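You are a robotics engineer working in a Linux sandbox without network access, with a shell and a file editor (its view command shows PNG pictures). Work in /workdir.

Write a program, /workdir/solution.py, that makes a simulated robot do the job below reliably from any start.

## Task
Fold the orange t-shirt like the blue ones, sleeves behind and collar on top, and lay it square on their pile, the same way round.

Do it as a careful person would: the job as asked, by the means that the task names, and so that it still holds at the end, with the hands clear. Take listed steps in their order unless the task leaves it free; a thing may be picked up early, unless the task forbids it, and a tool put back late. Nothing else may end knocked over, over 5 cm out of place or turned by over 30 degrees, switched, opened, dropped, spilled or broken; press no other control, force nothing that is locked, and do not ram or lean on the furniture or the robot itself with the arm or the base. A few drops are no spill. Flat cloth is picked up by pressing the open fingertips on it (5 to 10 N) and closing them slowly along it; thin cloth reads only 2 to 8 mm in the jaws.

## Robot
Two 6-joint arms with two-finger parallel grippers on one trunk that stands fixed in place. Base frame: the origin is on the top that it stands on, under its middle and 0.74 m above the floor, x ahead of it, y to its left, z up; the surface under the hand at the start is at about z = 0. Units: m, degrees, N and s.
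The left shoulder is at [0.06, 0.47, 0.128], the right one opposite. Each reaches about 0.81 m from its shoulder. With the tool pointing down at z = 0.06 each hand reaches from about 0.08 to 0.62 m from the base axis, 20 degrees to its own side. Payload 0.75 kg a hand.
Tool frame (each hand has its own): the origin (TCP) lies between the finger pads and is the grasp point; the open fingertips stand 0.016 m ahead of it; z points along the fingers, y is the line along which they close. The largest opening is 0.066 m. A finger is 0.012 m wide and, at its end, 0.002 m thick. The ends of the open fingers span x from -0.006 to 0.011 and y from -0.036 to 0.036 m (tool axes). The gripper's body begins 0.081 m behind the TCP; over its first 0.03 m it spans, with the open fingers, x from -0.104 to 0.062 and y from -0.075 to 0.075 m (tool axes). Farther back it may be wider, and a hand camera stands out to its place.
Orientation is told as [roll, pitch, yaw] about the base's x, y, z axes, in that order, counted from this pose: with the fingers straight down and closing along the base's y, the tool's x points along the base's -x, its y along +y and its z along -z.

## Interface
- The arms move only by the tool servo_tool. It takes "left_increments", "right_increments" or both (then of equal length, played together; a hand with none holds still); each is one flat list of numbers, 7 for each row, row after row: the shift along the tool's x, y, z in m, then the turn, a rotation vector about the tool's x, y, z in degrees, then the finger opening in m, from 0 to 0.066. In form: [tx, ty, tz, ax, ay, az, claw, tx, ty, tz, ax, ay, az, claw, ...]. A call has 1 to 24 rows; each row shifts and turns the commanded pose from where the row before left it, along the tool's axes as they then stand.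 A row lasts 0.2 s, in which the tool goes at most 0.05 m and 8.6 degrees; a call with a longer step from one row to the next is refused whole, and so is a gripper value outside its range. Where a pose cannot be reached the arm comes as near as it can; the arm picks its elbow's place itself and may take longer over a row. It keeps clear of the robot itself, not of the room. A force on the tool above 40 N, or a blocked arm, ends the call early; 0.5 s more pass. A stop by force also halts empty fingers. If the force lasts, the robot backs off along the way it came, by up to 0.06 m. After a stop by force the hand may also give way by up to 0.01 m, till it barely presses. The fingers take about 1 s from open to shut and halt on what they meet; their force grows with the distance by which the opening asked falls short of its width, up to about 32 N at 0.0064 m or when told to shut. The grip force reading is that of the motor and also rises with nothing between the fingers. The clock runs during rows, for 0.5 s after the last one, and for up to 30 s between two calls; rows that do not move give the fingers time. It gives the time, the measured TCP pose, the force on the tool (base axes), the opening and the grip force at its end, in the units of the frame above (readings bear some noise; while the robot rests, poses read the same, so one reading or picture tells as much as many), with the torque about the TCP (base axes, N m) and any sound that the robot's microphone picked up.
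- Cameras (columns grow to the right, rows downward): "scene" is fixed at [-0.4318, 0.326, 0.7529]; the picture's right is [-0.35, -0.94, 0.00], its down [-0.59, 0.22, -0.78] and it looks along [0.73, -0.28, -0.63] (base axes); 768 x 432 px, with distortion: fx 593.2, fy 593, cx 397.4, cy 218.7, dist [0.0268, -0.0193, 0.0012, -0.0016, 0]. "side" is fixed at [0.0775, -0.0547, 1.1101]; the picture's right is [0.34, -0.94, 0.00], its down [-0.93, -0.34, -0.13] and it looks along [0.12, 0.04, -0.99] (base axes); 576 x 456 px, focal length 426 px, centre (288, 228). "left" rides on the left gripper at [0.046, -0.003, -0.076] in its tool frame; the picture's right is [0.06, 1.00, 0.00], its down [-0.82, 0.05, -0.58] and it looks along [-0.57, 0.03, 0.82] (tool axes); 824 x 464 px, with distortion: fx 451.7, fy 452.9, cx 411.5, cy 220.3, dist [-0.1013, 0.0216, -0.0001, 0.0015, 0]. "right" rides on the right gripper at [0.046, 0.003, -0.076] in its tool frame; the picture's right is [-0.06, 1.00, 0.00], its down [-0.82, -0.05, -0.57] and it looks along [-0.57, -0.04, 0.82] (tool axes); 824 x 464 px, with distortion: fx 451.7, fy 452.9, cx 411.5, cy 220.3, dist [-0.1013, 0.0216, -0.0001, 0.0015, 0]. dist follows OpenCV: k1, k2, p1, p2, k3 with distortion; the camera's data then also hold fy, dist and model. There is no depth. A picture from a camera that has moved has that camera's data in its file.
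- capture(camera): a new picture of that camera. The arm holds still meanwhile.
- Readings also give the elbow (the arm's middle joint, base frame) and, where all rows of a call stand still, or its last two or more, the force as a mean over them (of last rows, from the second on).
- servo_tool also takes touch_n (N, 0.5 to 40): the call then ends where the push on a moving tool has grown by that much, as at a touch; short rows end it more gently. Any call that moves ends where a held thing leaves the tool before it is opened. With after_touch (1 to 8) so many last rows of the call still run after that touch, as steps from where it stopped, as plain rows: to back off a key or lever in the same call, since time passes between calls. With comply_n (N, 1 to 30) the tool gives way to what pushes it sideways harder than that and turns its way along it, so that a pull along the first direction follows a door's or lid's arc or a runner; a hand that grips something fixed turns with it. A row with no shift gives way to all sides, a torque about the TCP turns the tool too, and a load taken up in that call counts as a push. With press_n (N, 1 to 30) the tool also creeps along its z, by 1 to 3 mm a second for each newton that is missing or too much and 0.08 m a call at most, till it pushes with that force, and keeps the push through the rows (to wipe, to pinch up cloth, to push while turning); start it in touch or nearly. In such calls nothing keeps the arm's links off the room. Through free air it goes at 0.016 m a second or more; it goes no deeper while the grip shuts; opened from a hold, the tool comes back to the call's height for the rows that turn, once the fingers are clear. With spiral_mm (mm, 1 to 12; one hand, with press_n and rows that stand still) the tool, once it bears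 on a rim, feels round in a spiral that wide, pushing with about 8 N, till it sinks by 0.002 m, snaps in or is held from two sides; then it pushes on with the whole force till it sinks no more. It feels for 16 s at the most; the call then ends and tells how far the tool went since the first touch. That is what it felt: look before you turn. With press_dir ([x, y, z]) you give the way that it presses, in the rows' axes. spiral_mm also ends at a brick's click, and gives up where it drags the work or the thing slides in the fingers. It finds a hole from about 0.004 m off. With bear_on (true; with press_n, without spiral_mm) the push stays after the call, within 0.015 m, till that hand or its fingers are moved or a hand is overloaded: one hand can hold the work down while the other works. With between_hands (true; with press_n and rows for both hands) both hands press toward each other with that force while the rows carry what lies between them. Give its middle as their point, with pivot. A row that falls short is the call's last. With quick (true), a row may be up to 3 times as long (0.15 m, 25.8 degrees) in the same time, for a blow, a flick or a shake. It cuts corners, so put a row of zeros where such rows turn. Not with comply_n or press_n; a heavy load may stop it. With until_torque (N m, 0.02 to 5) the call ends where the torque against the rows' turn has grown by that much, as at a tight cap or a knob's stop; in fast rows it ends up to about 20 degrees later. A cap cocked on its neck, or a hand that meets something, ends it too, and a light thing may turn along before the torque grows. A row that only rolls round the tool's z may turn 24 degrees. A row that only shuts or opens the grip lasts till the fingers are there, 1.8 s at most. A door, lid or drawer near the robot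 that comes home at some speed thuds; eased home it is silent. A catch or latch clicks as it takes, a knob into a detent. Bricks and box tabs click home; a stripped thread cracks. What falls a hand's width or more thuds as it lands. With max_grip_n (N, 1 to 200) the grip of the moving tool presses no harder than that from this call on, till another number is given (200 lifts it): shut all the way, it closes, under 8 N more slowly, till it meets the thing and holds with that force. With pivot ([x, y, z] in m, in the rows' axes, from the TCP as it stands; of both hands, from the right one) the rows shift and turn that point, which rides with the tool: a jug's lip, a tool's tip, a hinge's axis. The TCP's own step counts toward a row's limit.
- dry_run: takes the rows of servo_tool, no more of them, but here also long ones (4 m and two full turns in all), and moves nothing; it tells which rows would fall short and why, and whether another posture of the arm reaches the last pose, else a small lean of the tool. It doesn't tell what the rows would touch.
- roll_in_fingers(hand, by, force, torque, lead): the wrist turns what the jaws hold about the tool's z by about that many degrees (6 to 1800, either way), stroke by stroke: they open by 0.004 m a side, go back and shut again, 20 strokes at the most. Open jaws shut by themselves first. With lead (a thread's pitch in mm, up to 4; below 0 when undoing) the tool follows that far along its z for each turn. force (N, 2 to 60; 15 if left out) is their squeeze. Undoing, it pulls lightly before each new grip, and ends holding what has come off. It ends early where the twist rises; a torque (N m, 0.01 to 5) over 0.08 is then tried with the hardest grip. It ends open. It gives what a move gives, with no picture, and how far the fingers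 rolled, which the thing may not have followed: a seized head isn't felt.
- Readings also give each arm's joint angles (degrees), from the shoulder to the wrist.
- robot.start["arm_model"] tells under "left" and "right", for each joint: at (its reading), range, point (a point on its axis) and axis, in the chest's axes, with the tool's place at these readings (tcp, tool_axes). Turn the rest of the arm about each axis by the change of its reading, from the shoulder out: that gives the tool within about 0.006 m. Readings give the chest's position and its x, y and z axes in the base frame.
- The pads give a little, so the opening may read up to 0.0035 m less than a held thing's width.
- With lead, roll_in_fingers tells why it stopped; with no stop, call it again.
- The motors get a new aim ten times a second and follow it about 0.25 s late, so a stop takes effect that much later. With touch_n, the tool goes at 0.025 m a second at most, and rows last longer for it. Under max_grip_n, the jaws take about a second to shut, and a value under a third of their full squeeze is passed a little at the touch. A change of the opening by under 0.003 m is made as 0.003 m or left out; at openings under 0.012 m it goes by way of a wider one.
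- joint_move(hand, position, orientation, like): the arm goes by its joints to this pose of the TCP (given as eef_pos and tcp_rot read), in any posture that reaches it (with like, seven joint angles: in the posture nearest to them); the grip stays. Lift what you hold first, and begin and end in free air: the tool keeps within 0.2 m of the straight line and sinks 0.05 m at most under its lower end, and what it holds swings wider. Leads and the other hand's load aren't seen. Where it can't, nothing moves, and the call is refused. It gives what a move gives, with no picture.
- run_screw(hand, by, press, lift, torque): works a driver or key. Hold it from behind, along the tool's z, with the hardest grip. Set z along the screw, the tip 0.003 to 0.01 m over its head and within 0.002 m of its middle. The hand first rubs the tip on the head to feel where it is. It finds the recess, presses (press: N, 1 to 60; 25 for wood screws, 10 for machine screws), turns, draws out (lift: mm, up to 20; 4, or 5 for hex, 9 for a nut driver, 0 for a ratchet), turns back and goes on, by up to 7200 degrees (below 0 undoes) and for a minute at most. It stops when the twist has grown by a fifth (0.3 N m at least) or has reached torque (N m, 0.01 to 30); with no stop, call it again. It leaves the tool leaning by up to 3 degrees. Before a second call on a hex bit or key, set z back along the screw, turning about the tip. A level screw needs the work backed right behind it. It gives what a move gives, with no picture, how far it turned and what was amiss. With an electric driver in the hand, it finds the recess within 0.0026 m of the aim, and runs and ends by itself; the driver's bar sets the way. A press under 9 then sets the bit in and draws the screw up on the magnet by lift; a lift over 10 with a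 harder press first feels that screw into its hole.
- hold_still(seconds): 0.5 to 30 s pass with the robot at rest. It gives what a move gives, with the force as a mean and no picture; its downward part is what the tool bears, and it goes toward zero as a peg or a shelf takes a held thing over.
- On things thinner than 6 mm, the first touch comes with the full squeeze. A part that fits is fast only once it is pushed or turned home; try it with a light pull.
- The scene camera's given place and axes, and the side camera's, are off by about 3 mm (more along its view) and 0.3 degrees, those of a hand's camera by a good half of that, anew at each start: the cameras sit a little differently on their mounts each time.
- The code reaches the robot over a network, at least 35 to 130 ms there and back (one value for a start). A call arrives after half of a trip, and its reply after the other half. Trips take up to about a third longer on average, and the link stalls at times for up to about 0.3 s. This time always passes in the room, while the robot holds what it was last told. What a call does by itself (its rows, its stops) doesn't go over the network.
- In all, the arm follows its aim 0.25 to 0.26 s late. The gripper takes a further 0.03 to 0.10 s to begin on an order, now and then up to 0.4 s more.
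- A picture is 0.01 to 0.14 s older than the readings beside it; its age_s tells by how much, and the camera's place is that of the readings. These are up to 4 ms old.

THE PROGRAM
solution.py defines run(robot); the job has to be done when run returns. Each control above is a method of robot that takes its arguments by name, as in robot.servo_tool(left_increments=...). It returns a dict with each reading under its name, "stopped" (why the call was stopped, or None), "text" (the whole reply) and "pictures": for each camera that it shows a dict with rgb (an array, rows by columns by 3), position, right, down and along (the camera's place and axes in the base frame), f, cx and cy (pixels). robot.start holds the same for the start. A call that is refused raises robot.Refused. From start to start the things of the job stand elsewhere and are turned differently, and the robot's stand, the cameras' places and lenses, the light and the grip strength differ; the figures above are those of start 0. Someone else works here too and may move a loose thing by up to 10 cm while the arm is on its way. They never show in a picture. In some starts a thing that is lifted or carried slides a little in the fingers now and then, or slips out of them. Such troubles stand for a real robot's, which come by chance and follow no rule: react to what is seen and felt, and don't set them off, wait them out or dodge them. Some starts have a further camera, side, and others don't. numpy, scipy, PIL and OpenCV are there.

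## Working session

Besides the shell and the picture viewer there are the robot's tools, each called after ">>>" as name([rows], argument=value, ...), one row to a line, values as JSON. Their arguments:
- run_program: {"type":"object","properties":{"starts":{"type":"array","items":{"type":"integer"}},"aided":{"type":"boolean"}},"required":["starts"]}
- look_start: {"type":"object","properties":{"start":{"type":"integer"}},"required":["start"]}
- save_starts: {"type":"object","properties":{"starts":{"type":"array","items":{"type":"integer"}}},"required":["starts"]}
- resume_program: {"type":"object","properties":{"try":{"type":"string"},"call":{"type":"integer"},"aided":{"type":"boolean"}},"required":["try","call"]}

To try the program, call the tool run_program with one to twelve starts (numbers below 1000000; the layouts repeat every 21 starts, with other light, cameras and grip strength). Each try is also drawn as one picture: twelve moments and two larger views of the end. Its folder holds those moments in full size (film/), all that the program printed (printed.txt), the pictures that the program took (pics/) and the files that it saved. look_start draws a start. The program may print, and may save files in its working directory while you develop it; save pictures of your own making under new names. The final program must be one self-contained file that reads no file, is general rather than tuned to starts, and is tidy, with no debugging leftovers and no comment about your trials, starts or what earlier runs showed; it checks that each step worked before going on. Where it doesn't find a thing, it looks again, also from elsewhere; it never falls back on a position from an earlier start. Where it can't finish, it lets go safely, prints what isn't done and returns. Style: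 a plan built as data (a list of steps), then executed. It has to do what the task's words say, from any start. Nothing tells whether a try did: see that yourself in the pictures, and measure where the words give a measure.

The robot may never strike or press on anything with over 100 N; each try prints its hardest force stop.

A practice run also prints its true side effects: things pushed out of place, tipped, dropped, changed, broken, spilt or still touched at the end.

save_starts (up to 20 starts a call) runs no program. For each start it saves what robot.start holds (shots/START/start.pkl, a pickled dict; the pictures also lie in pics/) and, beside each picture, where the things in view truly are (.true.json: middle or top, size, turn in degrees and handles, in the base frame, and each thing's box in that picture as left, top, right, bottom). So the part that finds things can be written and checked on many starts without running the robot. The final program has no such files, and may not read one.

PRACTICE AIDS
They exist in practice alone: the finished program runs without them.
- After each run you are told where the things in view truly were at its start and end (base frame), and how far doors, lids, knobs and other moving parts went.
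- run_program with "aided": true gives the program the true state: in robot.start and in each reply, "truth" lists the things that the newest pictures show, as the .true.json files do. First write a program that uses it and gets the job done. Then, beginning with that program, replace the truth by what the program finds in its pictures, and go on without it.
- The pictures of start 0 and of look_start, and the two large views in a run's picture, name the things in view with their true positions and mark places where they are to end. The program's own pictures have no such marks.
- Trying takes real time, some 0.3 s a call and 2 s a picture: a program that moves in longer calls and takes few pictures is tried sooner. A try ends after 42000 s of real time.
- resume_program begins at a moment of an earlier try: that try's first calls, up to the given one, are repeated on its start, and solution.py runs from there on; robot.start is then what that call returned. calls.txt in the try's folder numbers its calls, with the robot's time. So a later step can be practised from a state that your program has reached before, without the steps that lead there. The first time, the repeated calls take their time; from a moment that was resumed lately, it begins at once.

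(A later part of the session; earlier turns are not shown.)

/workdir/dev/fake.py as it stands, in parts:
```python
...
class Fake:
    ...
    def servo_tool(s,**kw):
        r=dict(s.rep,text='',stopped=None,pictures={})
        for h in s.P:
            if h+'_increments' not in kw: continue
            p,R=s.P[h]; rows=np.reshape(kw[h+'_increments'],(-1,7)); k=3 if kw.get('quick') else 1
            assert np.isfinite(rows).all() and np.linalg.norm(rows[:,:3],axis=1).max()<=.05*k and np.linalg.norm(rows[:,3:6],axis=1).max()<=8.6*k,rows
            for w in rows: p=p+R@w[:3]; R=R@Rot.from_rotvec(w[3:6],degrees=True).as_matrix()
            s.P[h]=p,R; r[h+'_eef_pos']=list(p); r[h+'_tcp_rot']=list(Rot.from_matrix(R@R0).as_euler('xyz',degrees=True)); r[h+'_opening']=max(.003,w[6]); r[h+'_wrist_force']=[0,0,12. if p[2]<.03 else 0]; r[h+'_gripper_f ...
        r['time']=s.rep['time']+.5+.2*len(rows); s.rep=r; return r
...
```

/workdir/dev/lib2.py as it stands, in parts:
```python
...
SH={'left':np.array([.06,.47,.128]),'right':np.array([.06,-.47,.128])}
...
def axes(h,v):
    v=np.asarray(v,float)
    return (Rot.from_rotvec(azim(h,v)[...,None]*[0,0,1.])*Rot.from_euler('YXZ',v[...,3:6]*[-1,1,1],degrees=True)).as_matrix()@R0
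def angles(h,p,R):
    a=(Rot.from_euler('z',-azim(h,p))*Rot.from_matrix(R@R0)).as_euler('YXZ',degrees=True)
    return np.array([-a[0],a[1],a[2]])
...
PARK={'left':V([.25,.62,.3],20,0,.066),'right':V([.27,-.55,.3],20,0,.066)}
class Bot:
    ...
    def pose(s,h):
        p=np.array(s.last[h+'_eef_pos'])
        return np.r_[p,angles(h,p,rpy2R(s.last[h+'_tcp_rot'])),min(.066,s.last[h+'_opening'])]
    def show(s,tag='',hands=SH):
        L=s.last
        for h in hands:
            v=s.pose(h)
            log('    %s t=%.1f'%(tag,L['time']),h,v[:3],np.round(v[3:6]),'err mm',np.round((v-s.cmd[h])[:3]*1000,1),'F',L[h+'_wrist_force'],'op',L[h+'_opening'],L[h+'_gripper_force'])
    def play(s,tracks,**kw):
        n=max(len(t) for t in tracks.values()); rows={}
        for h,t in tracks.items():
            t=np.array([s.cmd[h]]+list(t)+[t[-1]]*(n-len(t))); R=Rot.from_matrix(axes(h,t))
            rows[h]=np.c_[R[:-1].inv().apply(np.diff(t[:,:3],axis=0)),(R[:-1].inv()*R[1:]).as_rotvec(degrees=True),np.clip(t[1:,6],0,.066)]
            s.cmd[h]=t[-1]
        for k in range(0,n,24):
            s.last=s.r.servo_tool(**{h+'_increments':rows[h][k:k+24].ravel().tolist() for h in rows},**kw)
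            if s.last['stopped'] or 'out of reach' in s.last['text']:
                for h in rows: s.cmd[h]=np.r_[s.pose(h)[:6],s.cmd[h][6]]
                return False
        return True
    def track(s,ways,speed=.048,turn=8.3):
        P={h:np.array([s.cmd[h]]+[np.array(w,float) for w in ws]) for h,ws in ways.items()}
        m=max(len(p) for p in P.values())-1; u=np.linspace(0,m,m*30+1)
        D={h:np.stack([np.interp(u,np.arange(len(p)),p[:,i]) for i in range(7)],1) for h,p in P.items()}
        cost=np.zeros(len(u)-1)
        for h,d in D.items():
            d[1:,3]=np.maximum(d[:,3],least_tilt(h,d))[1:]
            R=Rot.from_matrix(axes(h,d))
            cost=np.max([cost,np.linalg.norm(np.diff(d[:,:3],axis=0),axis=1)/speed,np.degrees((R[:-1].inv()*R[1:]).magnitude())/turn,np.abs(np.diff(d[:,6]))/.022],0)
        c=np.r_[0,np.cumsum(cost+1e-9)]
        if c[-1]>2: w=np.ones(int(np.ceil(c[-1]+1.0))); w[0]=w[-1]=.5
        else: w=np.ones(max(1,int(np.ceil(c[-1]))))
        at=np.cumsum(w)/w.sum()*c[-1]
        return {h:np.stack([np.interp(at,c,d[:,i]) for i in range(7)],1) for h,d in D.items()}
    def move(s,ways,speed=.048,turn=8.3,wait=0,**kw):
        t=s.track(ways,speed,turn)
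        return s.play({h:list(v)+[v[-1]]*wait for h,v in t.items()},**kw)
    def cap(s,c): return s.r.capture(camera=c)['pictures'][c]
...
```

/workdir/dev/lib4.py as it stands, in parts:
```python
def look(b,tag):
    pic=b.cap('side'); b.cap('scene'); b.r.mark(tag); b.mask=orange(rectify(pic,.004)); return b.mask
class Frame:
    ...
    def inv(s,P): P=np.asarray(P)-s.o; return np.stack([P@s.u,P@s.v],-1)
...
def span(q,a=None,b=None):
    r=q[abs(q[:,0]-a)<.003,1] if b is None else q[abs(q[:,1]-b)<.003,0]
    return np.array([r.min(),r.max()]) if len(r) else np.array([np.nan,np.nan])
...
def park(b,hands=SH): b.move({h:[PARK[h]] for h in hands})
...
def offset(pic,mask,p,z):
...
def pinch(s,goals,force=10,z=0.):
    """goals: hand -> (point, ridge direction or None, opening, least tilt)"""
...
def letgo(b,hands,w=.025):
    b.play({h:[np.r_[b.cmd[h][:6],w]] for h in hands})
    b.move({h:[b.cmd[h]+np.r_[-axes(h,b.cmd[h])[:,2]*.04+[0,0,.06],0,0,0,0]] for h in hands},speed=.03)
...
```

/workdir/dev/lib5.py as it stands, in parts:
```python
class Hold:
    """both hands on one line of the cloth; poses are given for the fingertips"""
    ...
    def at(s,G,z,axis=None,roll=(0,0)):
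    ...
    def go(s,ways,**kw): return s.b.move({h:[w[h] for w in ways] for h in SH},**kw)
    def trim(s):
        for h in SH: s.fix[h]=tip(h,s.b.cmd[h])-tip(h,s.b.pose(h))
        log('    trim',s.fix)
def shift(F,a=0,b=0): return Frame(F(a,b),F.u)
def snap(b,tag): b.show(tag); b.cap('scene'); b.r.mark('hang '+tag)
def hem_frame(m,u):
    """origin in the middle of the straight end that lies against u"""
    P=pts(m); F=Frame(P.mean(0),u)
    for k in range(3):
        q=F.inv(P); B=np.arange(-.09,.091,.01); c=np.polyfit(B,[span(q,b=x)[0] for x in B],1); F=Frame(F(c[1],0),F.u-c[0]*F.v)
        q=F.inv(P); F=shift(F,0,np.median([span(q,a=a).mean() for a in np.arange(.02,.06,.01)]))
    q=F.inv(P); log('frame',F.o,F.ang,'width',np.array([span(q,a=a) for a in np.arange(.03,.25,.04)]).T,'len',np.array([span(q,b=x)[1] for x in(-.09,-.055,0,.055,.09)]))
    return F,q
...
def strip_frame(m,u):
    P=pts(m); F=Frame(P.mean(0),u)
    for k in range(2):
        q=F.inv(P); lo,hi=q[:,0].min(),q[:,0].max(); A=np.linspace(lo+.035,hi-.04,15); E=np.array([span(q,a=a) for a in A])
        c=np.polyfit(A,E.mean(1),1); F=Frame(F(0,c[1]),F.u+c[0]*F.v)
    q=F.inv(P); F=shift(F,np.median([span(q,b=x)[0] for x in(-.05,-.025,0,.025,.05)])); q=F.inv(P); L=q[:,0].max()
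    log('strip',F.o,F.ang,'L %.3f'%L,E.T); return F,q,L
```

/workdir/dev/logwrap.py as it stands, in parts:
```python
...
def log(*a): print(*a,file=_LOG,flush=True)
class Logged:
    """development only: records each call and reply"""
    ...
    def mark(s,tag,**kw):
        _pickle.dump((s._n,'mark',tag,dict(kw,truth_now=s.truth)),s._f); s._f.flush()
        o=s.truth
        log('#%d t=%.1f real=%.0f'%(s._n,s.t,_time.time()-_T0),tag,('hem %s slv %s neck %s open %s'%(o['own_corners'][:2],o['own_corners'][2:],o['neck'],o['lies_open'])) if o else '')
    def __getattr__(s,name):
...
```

View /workdir/view/a.png

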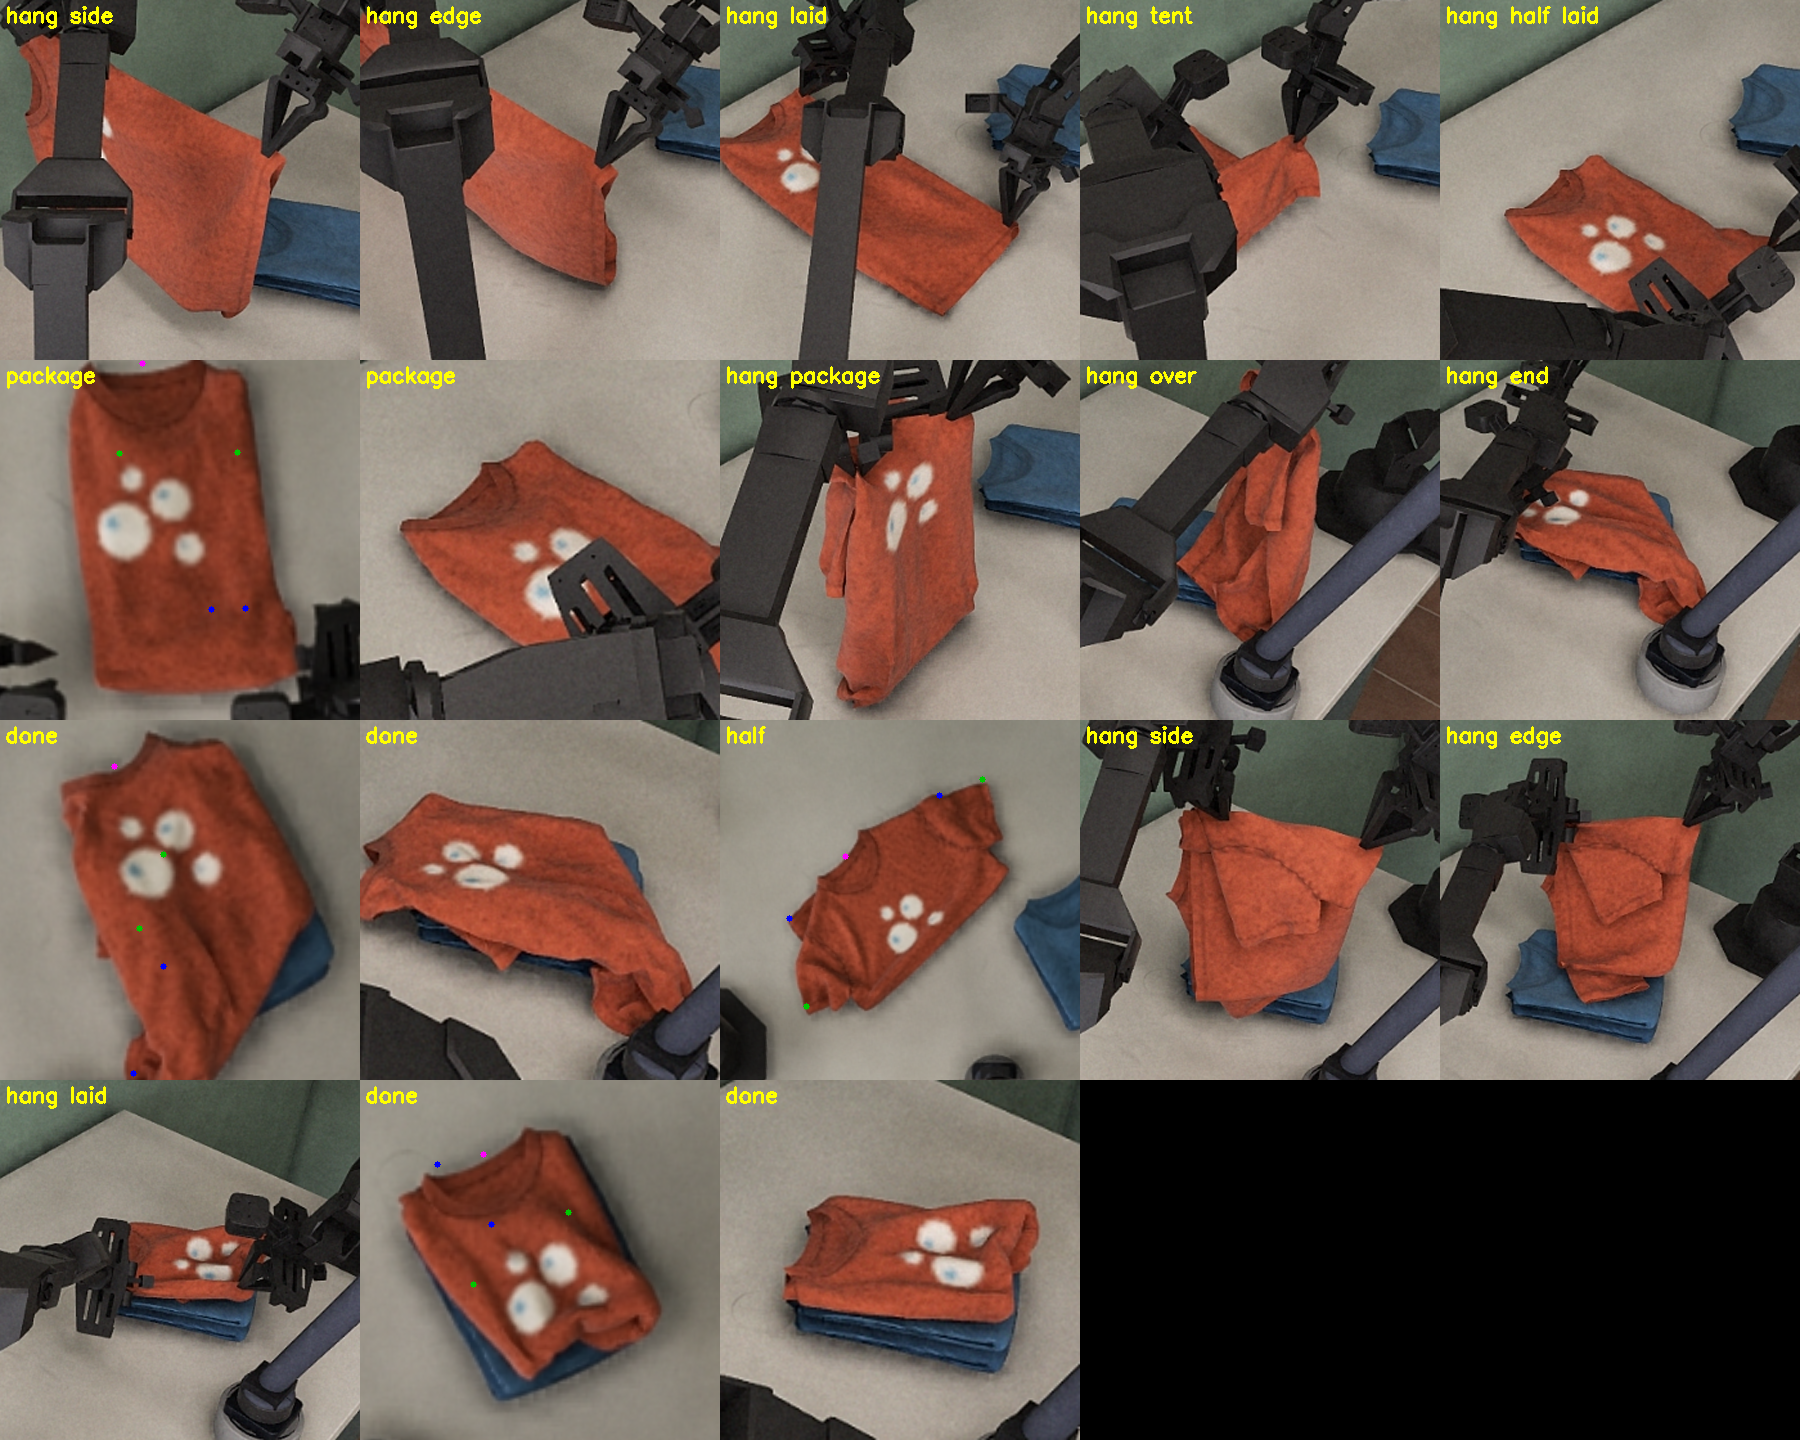

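```bash
cd /workdir; python3 dev/film.py view/a.png 6 runs/018_start7 runs/019_start7 runs/020_start7 runs/021_start7; for r in 018 020 021; do grep -v '^    ' runs/${r}_start7/log.txt | cut -c1-220; done
```

```text
#2 t=138.3 real=2 begin hem [[0.185, 0.273, 0.007], [0.199, -0.011, 0.008]] slv [[0.499, -0.128, 0.009], [0.489, 0.362, 0.005]] neck [0.562, 0.116, 0.002] open 0.82
frame [0.191 0.129] -0.0806702210148518 width [[-0.143 -0.143 -0.153 -0.159 -0.161 -0.163]
 [ 0.143  0.143  0.145  0.147  0.147  0.201]] len [0.361 0.375 0.363 0.367 0.349]
D 0.3272147856557626
#22 t=166.9 real=213 strip hem [[0.174, 0.144, 0.006], [0.152, 0.125, 0.002]] slv [[0.473, 0.232, 0.017], [0.483, 0.142, 0.001]] neck [0.563, 0.194, 0.002] open 0.51
strip [0.138 0.158] 4.876961327734232 L 0.446 [[-0.088 -0.088 -0.09  -0.089 -0.089 -0.089 -0.087 -0.087 -0.085 -0.086 -0.088 -0.086 -0.084 -0.084 -0.084]
 [ 0.081  0.083  0.086  0.088  0.09   0.092  0.092  0.092  0.091  0.091  0.089  0.089  0.085  0.081  0.076]]
#34 t=179.1 real=289 hang tent hem [[0.317, 0.184, 0.002], [0.295, 0.165, 0.002]] slv [[0.474, 0.245, 0.027], [0.458, 0.154, 0.001]] neck [0.555, 0.198, 0.002] open 0.32
#36 t=182.3 real=325 hang half laid hem [[0.202, 0.175, 0.001], [0.179, 0.155, 0.002]] slv [[0.279, 0.228, 0.031], [0.287, 0.139, 0.002]] neck [0.368, 0.198, 0.002] open 0.25
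#41 t=190.0 real=356 package hem [[0.202, 0.175, 0.001], [0.177, 0.156, 0.002]] slv [[0.282, 0.229, 0.027], [0.287, 0.14, 0.001]] neck [0.37, 0.199, 0.002] open 0.26
strip [0.16  0.176] 3.652181780008184 L 0.219 [[-0.101 -0.101 -0.1   -0.097 -0.093 -0.092 -0.091 -0.089 -0.088 -0.087 -0.085 -0.084 -0.085 -0.083 -0.084]
 [ 0.094  0.095  0.097  0.1    0.103  0.103  0.088  0.087  0.086  0.086  0.085  0.085  0.084  0.081  0.081]]
#54 t=206.5 real=501 hang package hem [[0.186, 0.18, 0.002], [0.158, 0.164, 0.002]] slv [[0.203, 0.171, 0.069], [0.208, 0.296, 0.079]] neck [0.24, 0.193, 0.213] open 0.15
#56 t=210.2 real=536 hang over hem [[0.128, -0.003, 0.003], [0.119, -0.043, 0.002]] slv [[0.136, -0.163, 0.118], [0.095, -0.108, 0.055]] neck [0.164, -0.171, 0.2] open 0.24
#58 t=213.0 real=570 hang end hem [[0.128, -0.002, 0.002], [0.119, -0.043, 0.002]] slv [[0.174, -0.158, 0.057], [0.105, -0.091, 0.05]] neck [0.306, -0.098, 0.045] open 0.29
#63 t=219.8 real=635 done hem [[0.127, -0.002, 0.002], [0.119, -0.043, 0.002]] slv [[0.173, -0.159, 0.057], [0.105, -0.091, 0.049]] neck [0.306, -0.097, 0.047] open 0.3
#2 t=138.3 real=2 begin hem [[0.185, 0.273, 0.007], [0.199, -0.011, 0.008]] slv [[0.499, -0.128, 0.009], [0.489, 0.362, 0.005]] neck [0.562, 0.116, 0.002] open 0.82
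frame [0.191 0.129] -0.0806702210148518 width [[-0.143 -0.143 -0.153 -0.159 -0.161 -0.163]
 [ 0.143  0.143  0.145  0.147  0.147  0.201]] len [0.361 0.375 0.363 0.367 0.349]
D 0.3306691713099124
#21 t=169.8 real=332 strip hem [[0.171, 0.153, 0.005], [0.155, 0.125, 0.002]] slv [[0.479, 0.232, 0.016], [0.477, 0.121, 0.008]] neck [0.557, 0.201, 0.002] open 0.5
strip [0.138 0.163] 4.173693972228724 L 0.438 [[-0.092 -0.092 -0.091 -0.089 -0.089 -0.087 -0.087 -0.085 -0.085 -0.083 -0.083 -0.085 -0.085 -0.082 -0.086]
 [ 0.081  0.087  0.089  0.091  0.091  0.091  0.092  0.092  0.09   0.088  0.086  0.084  0.082  0.078  0.074]]
#35 t=190.3 real=562 hang tent hem [[0.367, 0.216, 0.002], [0.35, 0.163, 0.002]] slv [[0.395, 0.163, 0.002], [0.405, 0.185, 0.005]] neck [0.508, 0.225, 0.002] open 0.23
#37 t=193.4 real=613 hang half laid hem [[0.342, 0.216, 0.001], [0.339, 0.162, 0.002]] slv [[0.366, 0.15, 0.003], [0.356, 0.179, 0.003]] neck [0.428, 0.217, 0.007] open 0.32
#43 t=204.7 real=663 package hem [[0.342, 0.216, 0.002], [0.339, 0.162, 0.002]] slv [[0.366, 0.151, 0.003], [0.356, 0.18, 0.003]] neck [0.427, 0.218, 0.005] open 0.33
strip [0.185 0.172] 6.870079093042681 L 0.249 [[-0.094 -0.097 -0.1   -0.102 -0.105 -0.107 -0.108 -0.111 -0.113 -0.112 -0.113 -0.111 -0.108 -0.107 -0.105]
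 [ 0.098  0.096  0.099  0.1    0.1    0.105  0.107  0.11   0.111  0.112  0.112  0.111  0.111  0.11   0.109]]
#56 t=223.1 real=839 hang package hem [[0.343, 0.225, 0.002], [0.333, 0.165, 0.003]] slv [[0.271, 0.118, 0.117], [0.271, 0.275, 0.149]] neck [0.297, 0.196, 0.227] open 0.22
#58 t=226.8 real=868 hang over hem [[0.168, 0.013, 0.004], [0.23, -0.014, 0.026]] slv [[0.196, -0.22, 0.158], [0.116, -0.112, 0.127]] neck [0.176, -0.169, 0.223] open 0.31
#60 t=230.1 real=897 hang end hem [[0.165, 0.018, 0.003], [0.231, -0.014, 0.029]] slv [[0.248, -0.201, 0.045], [0.167, -0.085, 0.065]] neck [0.318, -0.098, 0.043] open 0.35
#65 t=242.6 real=954 done hem [[0.165, 0.019, 0.003], [0.231, -0.014, 0.028]] slv [[0.247, -0.201, 0.045], [0.165, -0.085, 0.065]] neck [0.318, -0.098, 0.043] open 0.36
#2 t=138.3 real=1 begin hem [[0.185, 0.273, 0.007], [0.199, -0.011, 0.008]] slv [[0.499, -0.128, 0.009], [0.489, 0.362, 0.005]] neck [0.562, 0.116, 0.002] open 0.82
frame [0.191 0.129] -0.0806702210148518 width [[-0.143 -0.143 -0.153 -0.159 -0.161 -0.163]
 [ 0.143  0.143  0.145  0.147  0.147  0.201]] len [0.361 0.375 0.363 0.367 0.349]
D 0.32872188438236394
#21 t=171.3 real=189 strip hem [[0.176, 0.134, 0.004], [0.154, 0.126, 0.002]] slv [[0.486, 0.206, 0.012], [0.49, 0.132, 0.001]] neck [0.571, 0.205, 0.002] open 0.52
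strip [0.139 0.154] 6.256229525642074 L 0.443 [[-0.085 -0.086 -0.086 -0.087 -0.088 -0.091 -0.091 -0.092 -0.091 -0.092 -0.091 -0.092 -0.091 -0.087 -0.088]
 [ 0.078  0.083  0.087  0.088  0.091  0.093  0.094  0.093  0.092  0.093  0.093  0.092  0.089  0.086  0.089]]
#39 t=199.0 real=351 package hem [[0.313, 0.169, 0.002], [0.286, 0.159, 0.002]] slv [[0.442, 0.204, 0.007], [0.438, 0.143, 0.001]] neck [0.535, 0.208, 0.002] open 0.33
strip [0.272 0.175] 6.2421527021446845 L 0.268 [[-0.075 -0.088 -0.104 -0.103 -0.099 -0.1   -0.102 -0.101 -0.099 -0.096 -0.094 -0.093 -0.093 -0.086 -0.086]
 [ 0.087  0.091  0.098  0.1    0.099  0.099  0.096  0.096  0.097  0.097  0.096  0.094  0.093  0.091  0.087]]
#53 t=218.0 real=488 hang semi hem [[0.351, 0.188, 0.113], [0.351, 0.156, 0.129]] slv [[0.438, 0.201, 0.008], [0.432, 0.142, 0.001]] neck [0.529, 0.201, 0.002] open 0.25
#55 t=220.8 real=508 hang beyond hem [[0.324, -0.061, 0.072], [0.365, -0.127, 0.127]] slv [[0.424, 0.123, 0.007], [0.464, 0.079, 0.001]] neck [0.492, 0.19, 0.002] open 0.37
#57 t=222.8 real=521 hang climb hem [[0.279, -0.086, 0.09], [0.264, -0.167, 0.146]] slv [[0.417, 0.033, 0.007], [0.445, -0.019, 0.001]] neck [0.5, 0.082, 0.002] open 0.39
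#59 t=225.1 real=535 hang end hem [[0.225, -0.105, 0.044], [0.178, -0.207, 0.049]] slv [[0.395, -0.013, 0.006], [0.416, -0.066, 0.001]] neck [0.486, 0.025, 0.002] open 0.49
  #62 servo_tool REFUSED row 15 steps farther than a row can; nothing moved
```

View /workdir/view/a.png

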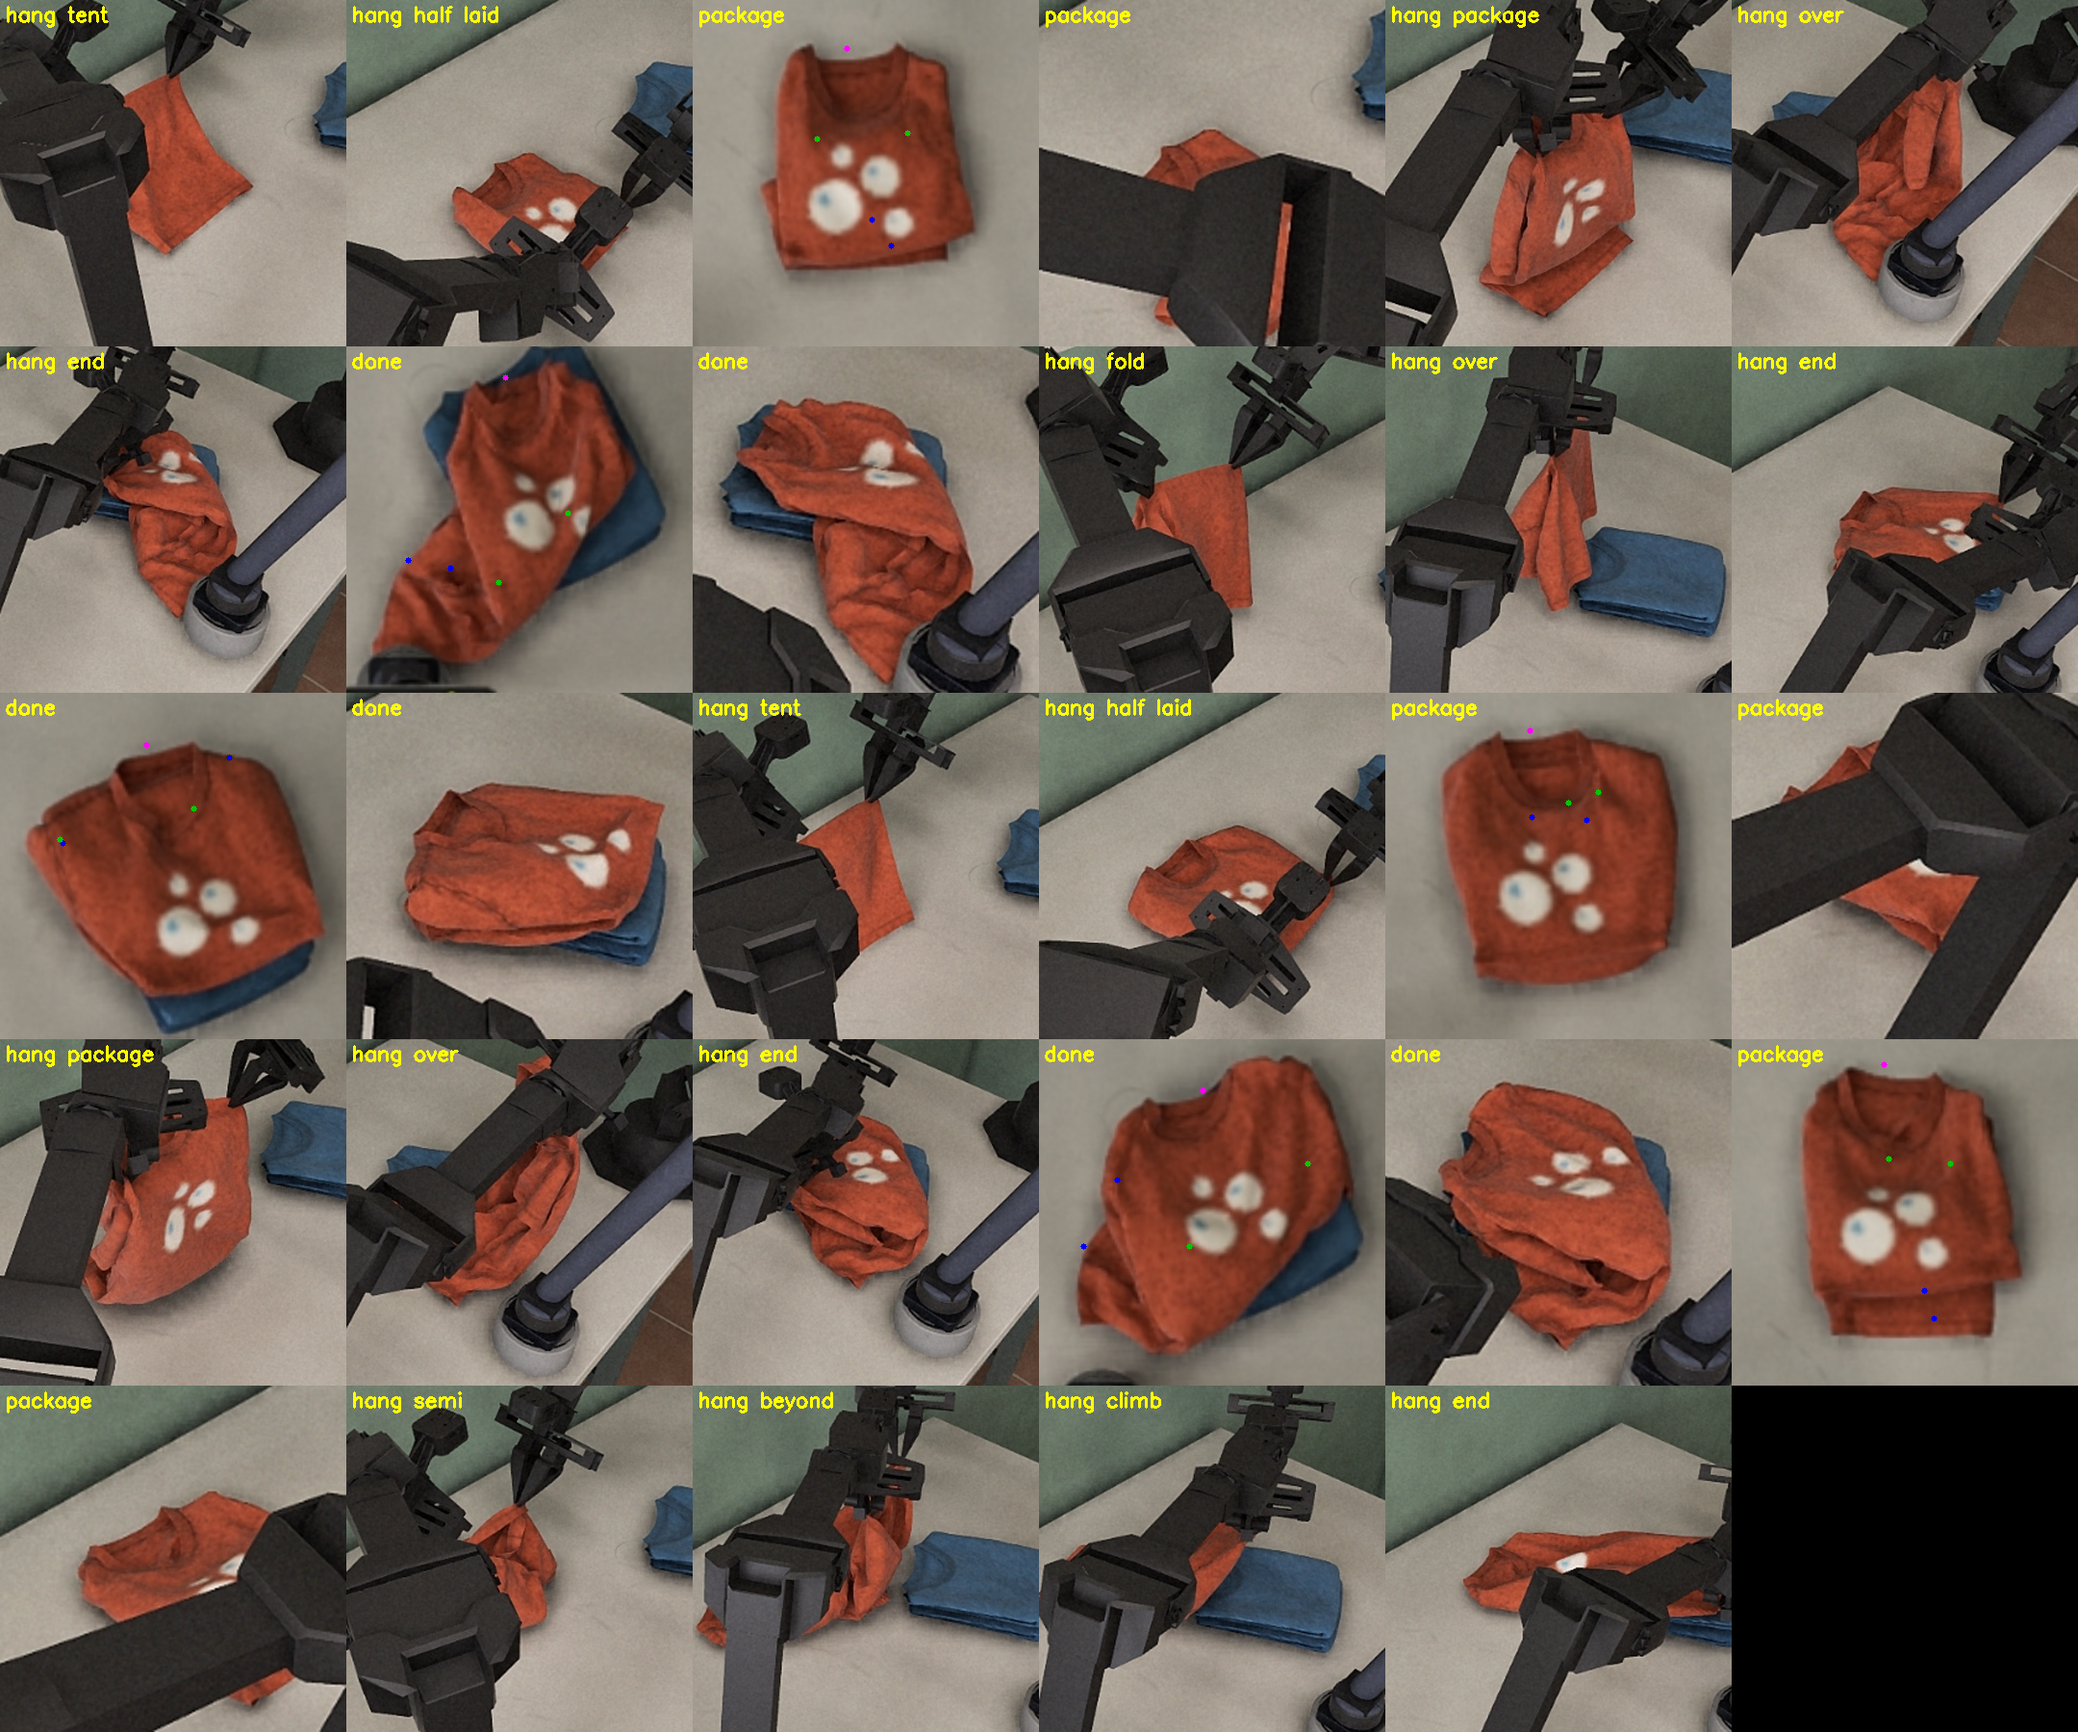

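```bash
cd /workdir; python3 - <<'E'
import re
s=open('dev/lib2.py').read()
old=s[s.index("    def play(s,tracks"):s.index("    def track(s,ways")]
new='''    def play(s,tracks,**kw):
        n=max(len(t) for t in tracks.values()); T={h:np.array([s.cmd[h]]+list(t)+[t[-1]]*(n-len(t))) for h,t in tracks.items()}; rows={}
        for h,t in T.items():
            R=Rot.from_matrix(axes(h,t))
            rows[h]=np.c_[R[:-1].inv().apply(np.diff(t[:,:3],axis=0)),(R[:-1].inv()*R[1:]).as_rotvec(degrees=True),np.clip(t[1:,6],0,.066)]
            s.cmd[h]=t[-1]
        parts=np.ceil(np.max([np.maximum(np.linalg.norm(r[:,:3],axis=1)/.0499,np.linalg.norm(r[:,3:6],axis=1)/8.59) for r in rows.values()],0)).clip(1).astype(int)
        for h,r in rows.items():
            rows[h]=np.array([np.r_[Rot.from_rotvec(-w[3:6]*j/k,degrees=True).apply(w[:3]/k),w[3:6]/k,w[6]] for w,k in zip(r,parts) for j in range(k)])
        for k in range(0,parts.sum(),24):
            s.last=s.r.servo_tool(**{h+'_increments':rows[h][k:k+24].ravel().tolist() for h in rows},**kw)
            if s.last['stopped'] or 'out of reach' in s.last['text']:
                for h in rows: s.cmd[h]=np.r_[s.pose(h)[:6],s.cmd[h][6]]
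                return False
        return True
'''
open('dev/lib2.py','w').write(s.replace(old,new))
E
cat > dev/lib6.py <<'E'
RUN=int(_os.getcwd().split('/')[-1][:3])
def clamp(s,goals,t=42,w=.052,depth=.012,force=5):
    """goals: hand -> (edge point, inward direction); the lower fingertip slides under the edge"""
    near={}; aim={}; up={}
    def low(h,v): R=axes(h,v); return v[:3]+R@[.0025,up[h]*-(w/2+.001),.016]
    for h,(p,n) in goals.items():
        n=np.r_[n,0]; a=np.radians(t); z=np.sin(a)*n-[0,0,np.cos(a)]; y=np.cos(a)*n+[0,0,np.sin(a)]
        c=[(angles(h,p,np.c_[np.cross(y*sg,z),y*sg,z]),sg) for sg in(1,-1)]; ang,up[h]=min(c,key=lambda x:abs(x[0][2]))
        g=np.r_[p,0,ang,w]; q=np.r_[p-n[:2]*.02,.035]
        for k in range(3): g[:3]+=q-low(h,g); g[3:6]=angles(h,g[:3],np.c_[np.cross(y*up[h],z),y*up[h],z])
        near[h]=g; aim[h]=q[:2]; log('    clamp',h,g)
    s.move({h:[np.r_[g[:2],max(.1,min(.18,s.cmd[h][2])),g[3:]],g] for h,g in near.items()})
    for h in near: aim[h]=aim[h]+offset(s.cap(h),s.mask,goals[h][0],.012)
    for k in range(3):
        e={h:aim[h]-low(h,s.pose(h))[:2] for h in near}; log('    aim',{h:v*1000 for h,v in e.items()})
        if max(np.linalg.norm(v) for v in e.values())<.0025: break
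        s.play({h:[s.cmd[h]+np.r_[e[h],-.005,0,0,0,0]] for h in near})
    s.move({h:[s.cmd[h]-[0,0,low(h,s.pose(h))[2]+.003,0,0,0,0]] for h in near},speed=.015)
    for k in range(5):
        step={}
        for h in near:
            F=s.last[h+'_wrist_force'][2]; r=np.hypot(*(s.cmd[h][:2]-SH[h][:2]))
            if F<force: step[h]=[s.cmd[h]-[0,0,np.clip((force+2-F)*r*r/280+.001,.003,.012),0,0,0,0]]
        s.show('down',near)
        if not step: break
        s.play(step)
    s.move({h:[s.cmd[h]+np.r_[goals[h][1]*(.02+depth+.004),0,0,0,0,0]] for h in near},speed=.012); s.show('slid',near)
    log('    in by',{h:(low(h,s.pose(h))[:2]-aim[h])@goals[h][1]-.02 for h in near},{h:low(h,s.pose(h))[2] for h in near})
    for h in near: s.cap(h)
    snap(s,'slid')
    s.play({h:[np.r_[s.cmd[h][:6],0]] for h in near},max_grip_n=30); s.show('shut',near)
    s.play({h:[np.r_[s.cmd[h][:2],s.pose(h)[2]+.02,s.cmd[h][3:]]] for h in near}); s.show('lifted',near)
    return all(s.last[h+'_opening']>.0005 for h in near)
def strip(robot,b,m):
    F,q=hem_frame(m,(1,0)); W=.097; nk=np.mean([span(q,b=x)[1] for x in(-.055,.055)]); c=span(q,a=nk-.17).mean()
    A,B=F(span(q,b=c-W)[1]-.018,c-W),F(.018,span(q,a=.03)[0]+.075)
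    pinch(b,{'left':(A,F.u,.034,0),'right':(B,F.u,.034,0)})
    H=Hold(b,Frame(B,A-B)); H.extra=.378-H.D; log('D',H.D); T=Frame((.345,.135),-8)
    s=W+.25-.018; edge=W+.15-.018; b0=.044-(s-edge)-.02
    H.go([H.at(shift(H.F,0,.03),.2),H.at(shift(T,0,b0),s+.04)],wait=2); H.trim()
    H.go([H.at(shift(T,0,b0+.005),s),H.at(shift(T,0,.068),edge-.01)],speed=.025)
    E=Frame(T(0,-.074),T.ang-2)
    H.go([H.at(shift(T,0,.092),edge-.06),H.at(shift(T,0,.06),edge-.11),H.at(shift(E,0,.03),.06,T.u,(15,25)),H.at(E,.016,T.u,(25,40))],speed=.025)
    letgo(b,SH,.02); park(b); return look(b,'strip1'),T
def roll(robot,b,m,T,cuff=.04):
    F,q,L=strip_frame(m,T.u); a=L-.036; e=span(q,a=a-.01)
    pinch(b,{'left':(F(a,e[1]-.02),-F.v,.034,30),'right':(F(a,e[0]+.02),F.v,.034,33)})
    H=Hold(b,F,.012); G=shift(F,.30); h=a-.012
    H.go([H.at(shift(H.F,-.04),.15),H.at(shift(G,.02),h-cuff-.02)],speed=.035,wait=1); H.trim()
    H.go([H.at(G,h-cuff+.008)],speed=.02); snap(b,'up')
    H.go([H.at(shift(G,-.09),h-cuff-.03),H.at(shift(G,-.2),.25),H.at(shift(G,-.25),.19)],speed=.03); snap(b,'back'); b.cap('side')
    hem=np.mean(robot.truth['own_corners'][:2],0); ah=G.inv(hem[:2])[0]; log('hem at',ah)
    H.go([H.at(shift(G,-.2),.17),H.at(shift(G,ah-.07),.1),H.at(shift(G,ah-.015),.03,G.v,(10,10))],speed=.03); snap(b,'half laid')
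    letgo(b,SH,.02); park(b); return look(b,'package'),G
def carry(robot,b,m,G,mode):
    F,q,L=strip_frame(m,G.u); a=L-.05; e=span(q,a=a)
    if mode=='clamp': clamp(b,{'left':(F(a,e[1]),-F.v),'right':(F(a,e[0]),F.v)})
    else: pinch(b,{'left':(F(a,e[1]-.024),-F.v,.06,30),'right':(F(a,e[0]+.024),F.v,.06,33)},force=13)
    H=Hold(b,F,.012); P=Frame(robot.pile['centre'],robot.pile['yaw']+90); h=a+(0 if mode=='clamp' else -.02)
    H.go([H.at(shift(H.F,-.05),.11),H.at(shift(H.F,-.13),h+.085)],speed=.03,wait=1); snap(b,'package')
    r=(-8,-20)
    H.go([H.at(shift(P,-.125),h+.075,P.u,r)],speed=.035,wait=2); H.trim(); snap(b,'over')
    H.go([H.at(shift(P,-.12),h+.042,P.u,r),H.at(shift(P,-.115+h*.7),.042+h*.3+.025,P.u,r),H.at(shift(P,-.112+a),.042+.025,P.u,(0,-5))],speed=.025); snap(b,'end')
    letgo(b,SH,.026); park(b); look(b,'done')
E
cat > dev/e22.py <<'E'
def run(robot):
    robot=Logged(robot); robot.pile={'centre':[.232,-.139,.03],'yaw':-62.}; b=Bot(robot); b.cmd={h:PARK[h].copy() for h in SH}
    m,T=strip(robot,b,look(b,'begin'))
    m,G=roll(robot,b,m,T)
    carry(robot,b,m,G,'clamp')
E
cd dev; cat logwrap.py lib2.py lib4.py lib5.py lib6.py e22.py > ../solution.py; cd ..; python3 dev/fake.py runs/007_start7 81 999; cut -c1-200 /tmp/999_start0/log.txt | tail -60
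```

```text
  !! #30 servo_tool: 
    up t=172.0 left [0.52  0.249 0.326] [ 18. -29. -74.] err mm [-0.7  0.  11. ] F [0, 0, 0] op 0.003 30
    up t=172.0 right [ 0.441 -0.048  0.326] [33. 15. 25.] err mm [-3.4  0.6  3.8] F [0, 0, 0] op 0.003 30
#31 t=172.0 real=0 hang up hem [[0.185, 0.273, 0.007], [0.199, -0.011, 0.008]] slv [[0.499, -0.128, 0.009], [0.489, 0.362, 0.005]] neck [0.562, 0.116, 0.002] open 0.82
  !! #32 servo_tool: 
    back t=174.7 left [0.28  0.301 0.201] [ 15. -26. -60.] err mm [ 1.1 -1.5  6.8] F [0, 0, 0] op 0.003 30
    back t=174.7 right [0.198 0.008 0.203] [33.  1.  3.] err mm [-2.6  0.8  2.2] F [0, 0, 0] op 0.003 30
#33 t=174.7 real=0 hang back hem [[0.185, 0.273, 0.007], [0.199, -0.011, 0.008]] slv [[0.499, -0.128, 0.009], [0.489, 0.362, 0.005]] neck [0.562, 0.116, 0.002] open 0.82
hem at -0.2898924440478612
  !! #35 servo_tool: 
    half laid t=177.6 left [0.231 0.312 0.039] [ 10. -30. -53.] err mm [ 3.6 -2.7  6. ] F [0, 0, 0] op 0.003 30
    half laid t=177.6 right [0.149 0.02  0.043] [34.  6. -8.] err mm [-1.3  1.6  1.9] F [0, 0, 0] op 0.003 30
#36 t=177.6 real=0 hang half laid hem [[0.185, 0.273, 0.007], [0.199, -0.011, 0.008]] slv [[0.499, -0.128, 0.009], [0.489, 0.362, 0.005]] neck [0.562, 0.116, 0.002] open 0.82
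  !! #37 servo_tool: 
  !! #38 servo_tool: 
  !! #39 servo_tool: 
#41 t=184.1 real=0 package hem [[0.185, 0.273, 0.007], [0.199, -0.011, 0.008]] slv [[0.499, -0.128, 0.009], [0.489, 0.362, 0.005]] neck [0.562, 0.116, 0.002] open 0.82
strip [0.19  0.179] -15.545084864197579 L 0.395 [[-0.021 -0.114 -0.178 -0.175 -0.168 -0.163 -0.164 -0.163 -0.159 -0.154 -0.149 -0.145 -0.181 -0.197 -0.213]
 [ 0.103  0.109  0.115  0.124  0.13   0.138  0.145  0.196  0.229  0.256  0.237  0.202  0.16   0.132  0.103]]
    clamp left [  0.558   0.207   0.065  10.869 -40.824  16.368   0.052]
    clamp right [  0.468  -0.116   0.065  36.887  21.699 -63.772   0.052]
  !! #42 servo_tool: 
    offset [ 8. -4.] agree 0.96
    offset [0. 0.] agree 0.00
    aim {'left': array([ 4.12 , -2.485]), 'right': array([ 0.988, -2.351])}
  !! #45 servo_tool: 
    aim {'left': array([-0.093,  0.016]), 'right': array([-0.007, -0.053])}
  !! #46 servo_tool: 
    down t=189.8 left [0.566 0.203 0.027] [ 12. -41.  17.] err mm [ 4.2 -1.6 12. ] F [0, 0, 12.0] op 0.052 30
    down t=189.8 right [ 0.468 -0.116  0.027] [ 37.  22. -64.] err mm [-0.9  2.4  3.6] F [0, 0, 12.0] op 0.052 30
  !! #47 servo_tool: 
    slid t=191.3 left [0.557 0.168 0.027] [ 12. -41.  16.] err mm [ 4.4 -1.7 12. ] F [0, 0, 12.0] op 0.052 30
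    slid t=191.3 right [ 0.478 -0.082  0.027] [ 37.  22. -64.] err mm [-1.   2.5  3.8] F [0, 0, 12.0] op 0.052 30
    in by {'left': np.float64(0.015922824852802133), 'right': np.float64(0.016249096660941337)} {'left': np.float64(-0.0029260375405538615), 'right': np.float64(-0.002721044410683361)}
    slid t=191.3 left [0.557 0.168 0.027] [ 12. -41.  16.] err mm [ 4.4 -1.7 12. ] F [0, 0, 12.0] op 0.052 30
    slid t=191.3 right [ 0.478 -0.082  0.027] [ 37.  22. -64.] err mm [-1.   2.5  3.8] F [0, 0, 12.0] op 0.052 30
#50 t=191.3 real=1 hang slid hem [[0.185, 0.273, 0.007], [0.199, -0.011, 0.008]] slv [[0.499, -0.128, 0.009], [0.489, 0.362, 0.005]] neck [0.562, 0.116, 0.002] open 0.82
  !! #51 servo_tool: 
    shut t=192.0 left [0.557 0.168 0.027] [ 12. -41.  16.] err mm [ 4.4 -1.7 12. ] F [0, 0, 12.0] op 0.003 30
    shut t=192.0 right [ 0.478 -0.082  0.027] [ 37.  22. -64.] err mm [-1.   2.5  3.8] F [0, 0, 12.0] op 0.003 30
  !! #52 servo_tool: 
    lifted t=192.7 left [0.556 0.168 0.059] [ 12. -41.  16.] err mm [ 3.8 -1.5 12. ] F [0, 0, 0] op 0.003 30
    lifted t=192.7 right [ 0.477 -0.082  0.051] [ 37.  22. -64.] err mm [-1.2  2.3  3.8] F [0, 0, 0] op 0.003 30
  !! #53 servo_tool: 
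    package t=196.6 left [0.427 0.211 0.451] [ 35. -39.  23.] err mm [-2.6  0.5  9.8] F [0, 0, 0] op 0.003 30
    package t=196.6 right [ 0.346 -0.053  0.444] [ 44.  13. -75.] err mm [-4.3 -0.3  3. ] F [0, 0, 0] op 0.003 30
#54 t=196.6 real=1 hang package hem [[0.185, 0.273, 0.007], [0.199, -0.011, 0.008]] slv [[0.499, -0.128, 0.009], [0.489, 0.362, 0.005]] neck [0.562, 0.116, 0.002] open 0.82
  !! #55 servo_tool: 
    trim {'left': array([ 0.001,  0.001, -0.006]), 'right': array([ 0.004,  0.001, -0.   ])}
    over t=200.5 left [ 0.062 -0.073  0.436] [ 48.  19. 105.] err mm [-1.4 -0.8  5.6] F [0, 0, 0] op 0.003 30
    over t=200.5 right [ 0.178 -0.317  0.435] [ 14.  20. -26.] err mm [-3.7 -0.6  0.2] F [0, 0, 0] op 0.003 30
#56 t=200.5 real=1 hang over hem [[0.185, 0.273, 0.007], [0.199, -0.011, 0.008]] slv [[0.499, -0.128, 0.009], [0.489, 0.362, 0.005]] neck [0.562, 0.116, 0.002] open 0.82
  !! #57 servo_tool: 
    end t=205.4 left [0.385 0.094 0.083] [ 42. -10.  78.] err mm [ 3.7 -1.9  9.7] F [0, 0, 0] op 0.003 30
    end t=205.4 right [ 0.502 -0.148  0.083] [ 6. 37. -9.] err mm [-1.3  2.2  3.6] F [0, 0, 0] op 0.003 30
#58 t=205.4 real=1 hang end hem [[0.185, 0.273, 0.007], [0.199, -0.011, 0.008]] slv [[0.499, -0.128, 0.009], [0.489, 0.362, 0.005]] neck [0.562, 0.116, 0.002] open 0.82
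  !! #59 servo_tool: 
  !! #60 servo_tool: 
  !! #61 servo_tool: 
#63 t=210.7 real=1 done hem [[0.185, 0.273, 0.007], [0.199, -0.011, 0.008]] slv [[0.499, -0.128, 0.009], [0.489, 0.362, 0.005]] neck [0.562, 0.116, 0.002] open 0.82
```

>>> resume_program(try="007_start7", call=81, aided=true)

```text
start 7: the program ran to its end; ended at 223 s after 67 calls; force stops 1, the hardest at 42 N; side effects: none; picture: runs/022_start7/film.png
truly, at the start (base frame, m): orange t-shirt middle [0.158, 0.177, 0.028], its own corners (two of the hem, then the upper outer ends) [[0.121, 0.141, 0.002], [0.133, 0.201, 0.002], [0.092, 0.215, 0.01], [0.183, 0.112, 0.001]], the middle of its top edge [0.214, 0.205, 0.015], 20% lying open; shallow washing basket middle [0.48, 0.65, 0.03], turned -90.0 degrees; folded blue t-shirt middle [0.24, -0.138, 0.031], turned -64.0 degrees; folded blue t-shirt middle [0.237, -0.138, 0.01], turned -66.0 degrees
truly, at the end (base frame, m): orange t-shirt middle [0.171, -0.187, 0.039], its own corners (two of the hem, then the upper outer ends) [[0.15, -0.198, 0.044], [0.239, -0.26, 0.002], [0.174, -0.313, 0.003], [0.157, -0.012, 0.001]], the middle of its top edge [0.071, -0.126, 0.005], 36% lying open; shallow washing basket middle [0.48, 0.65, 0.03], turned -90.0 degrees
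```

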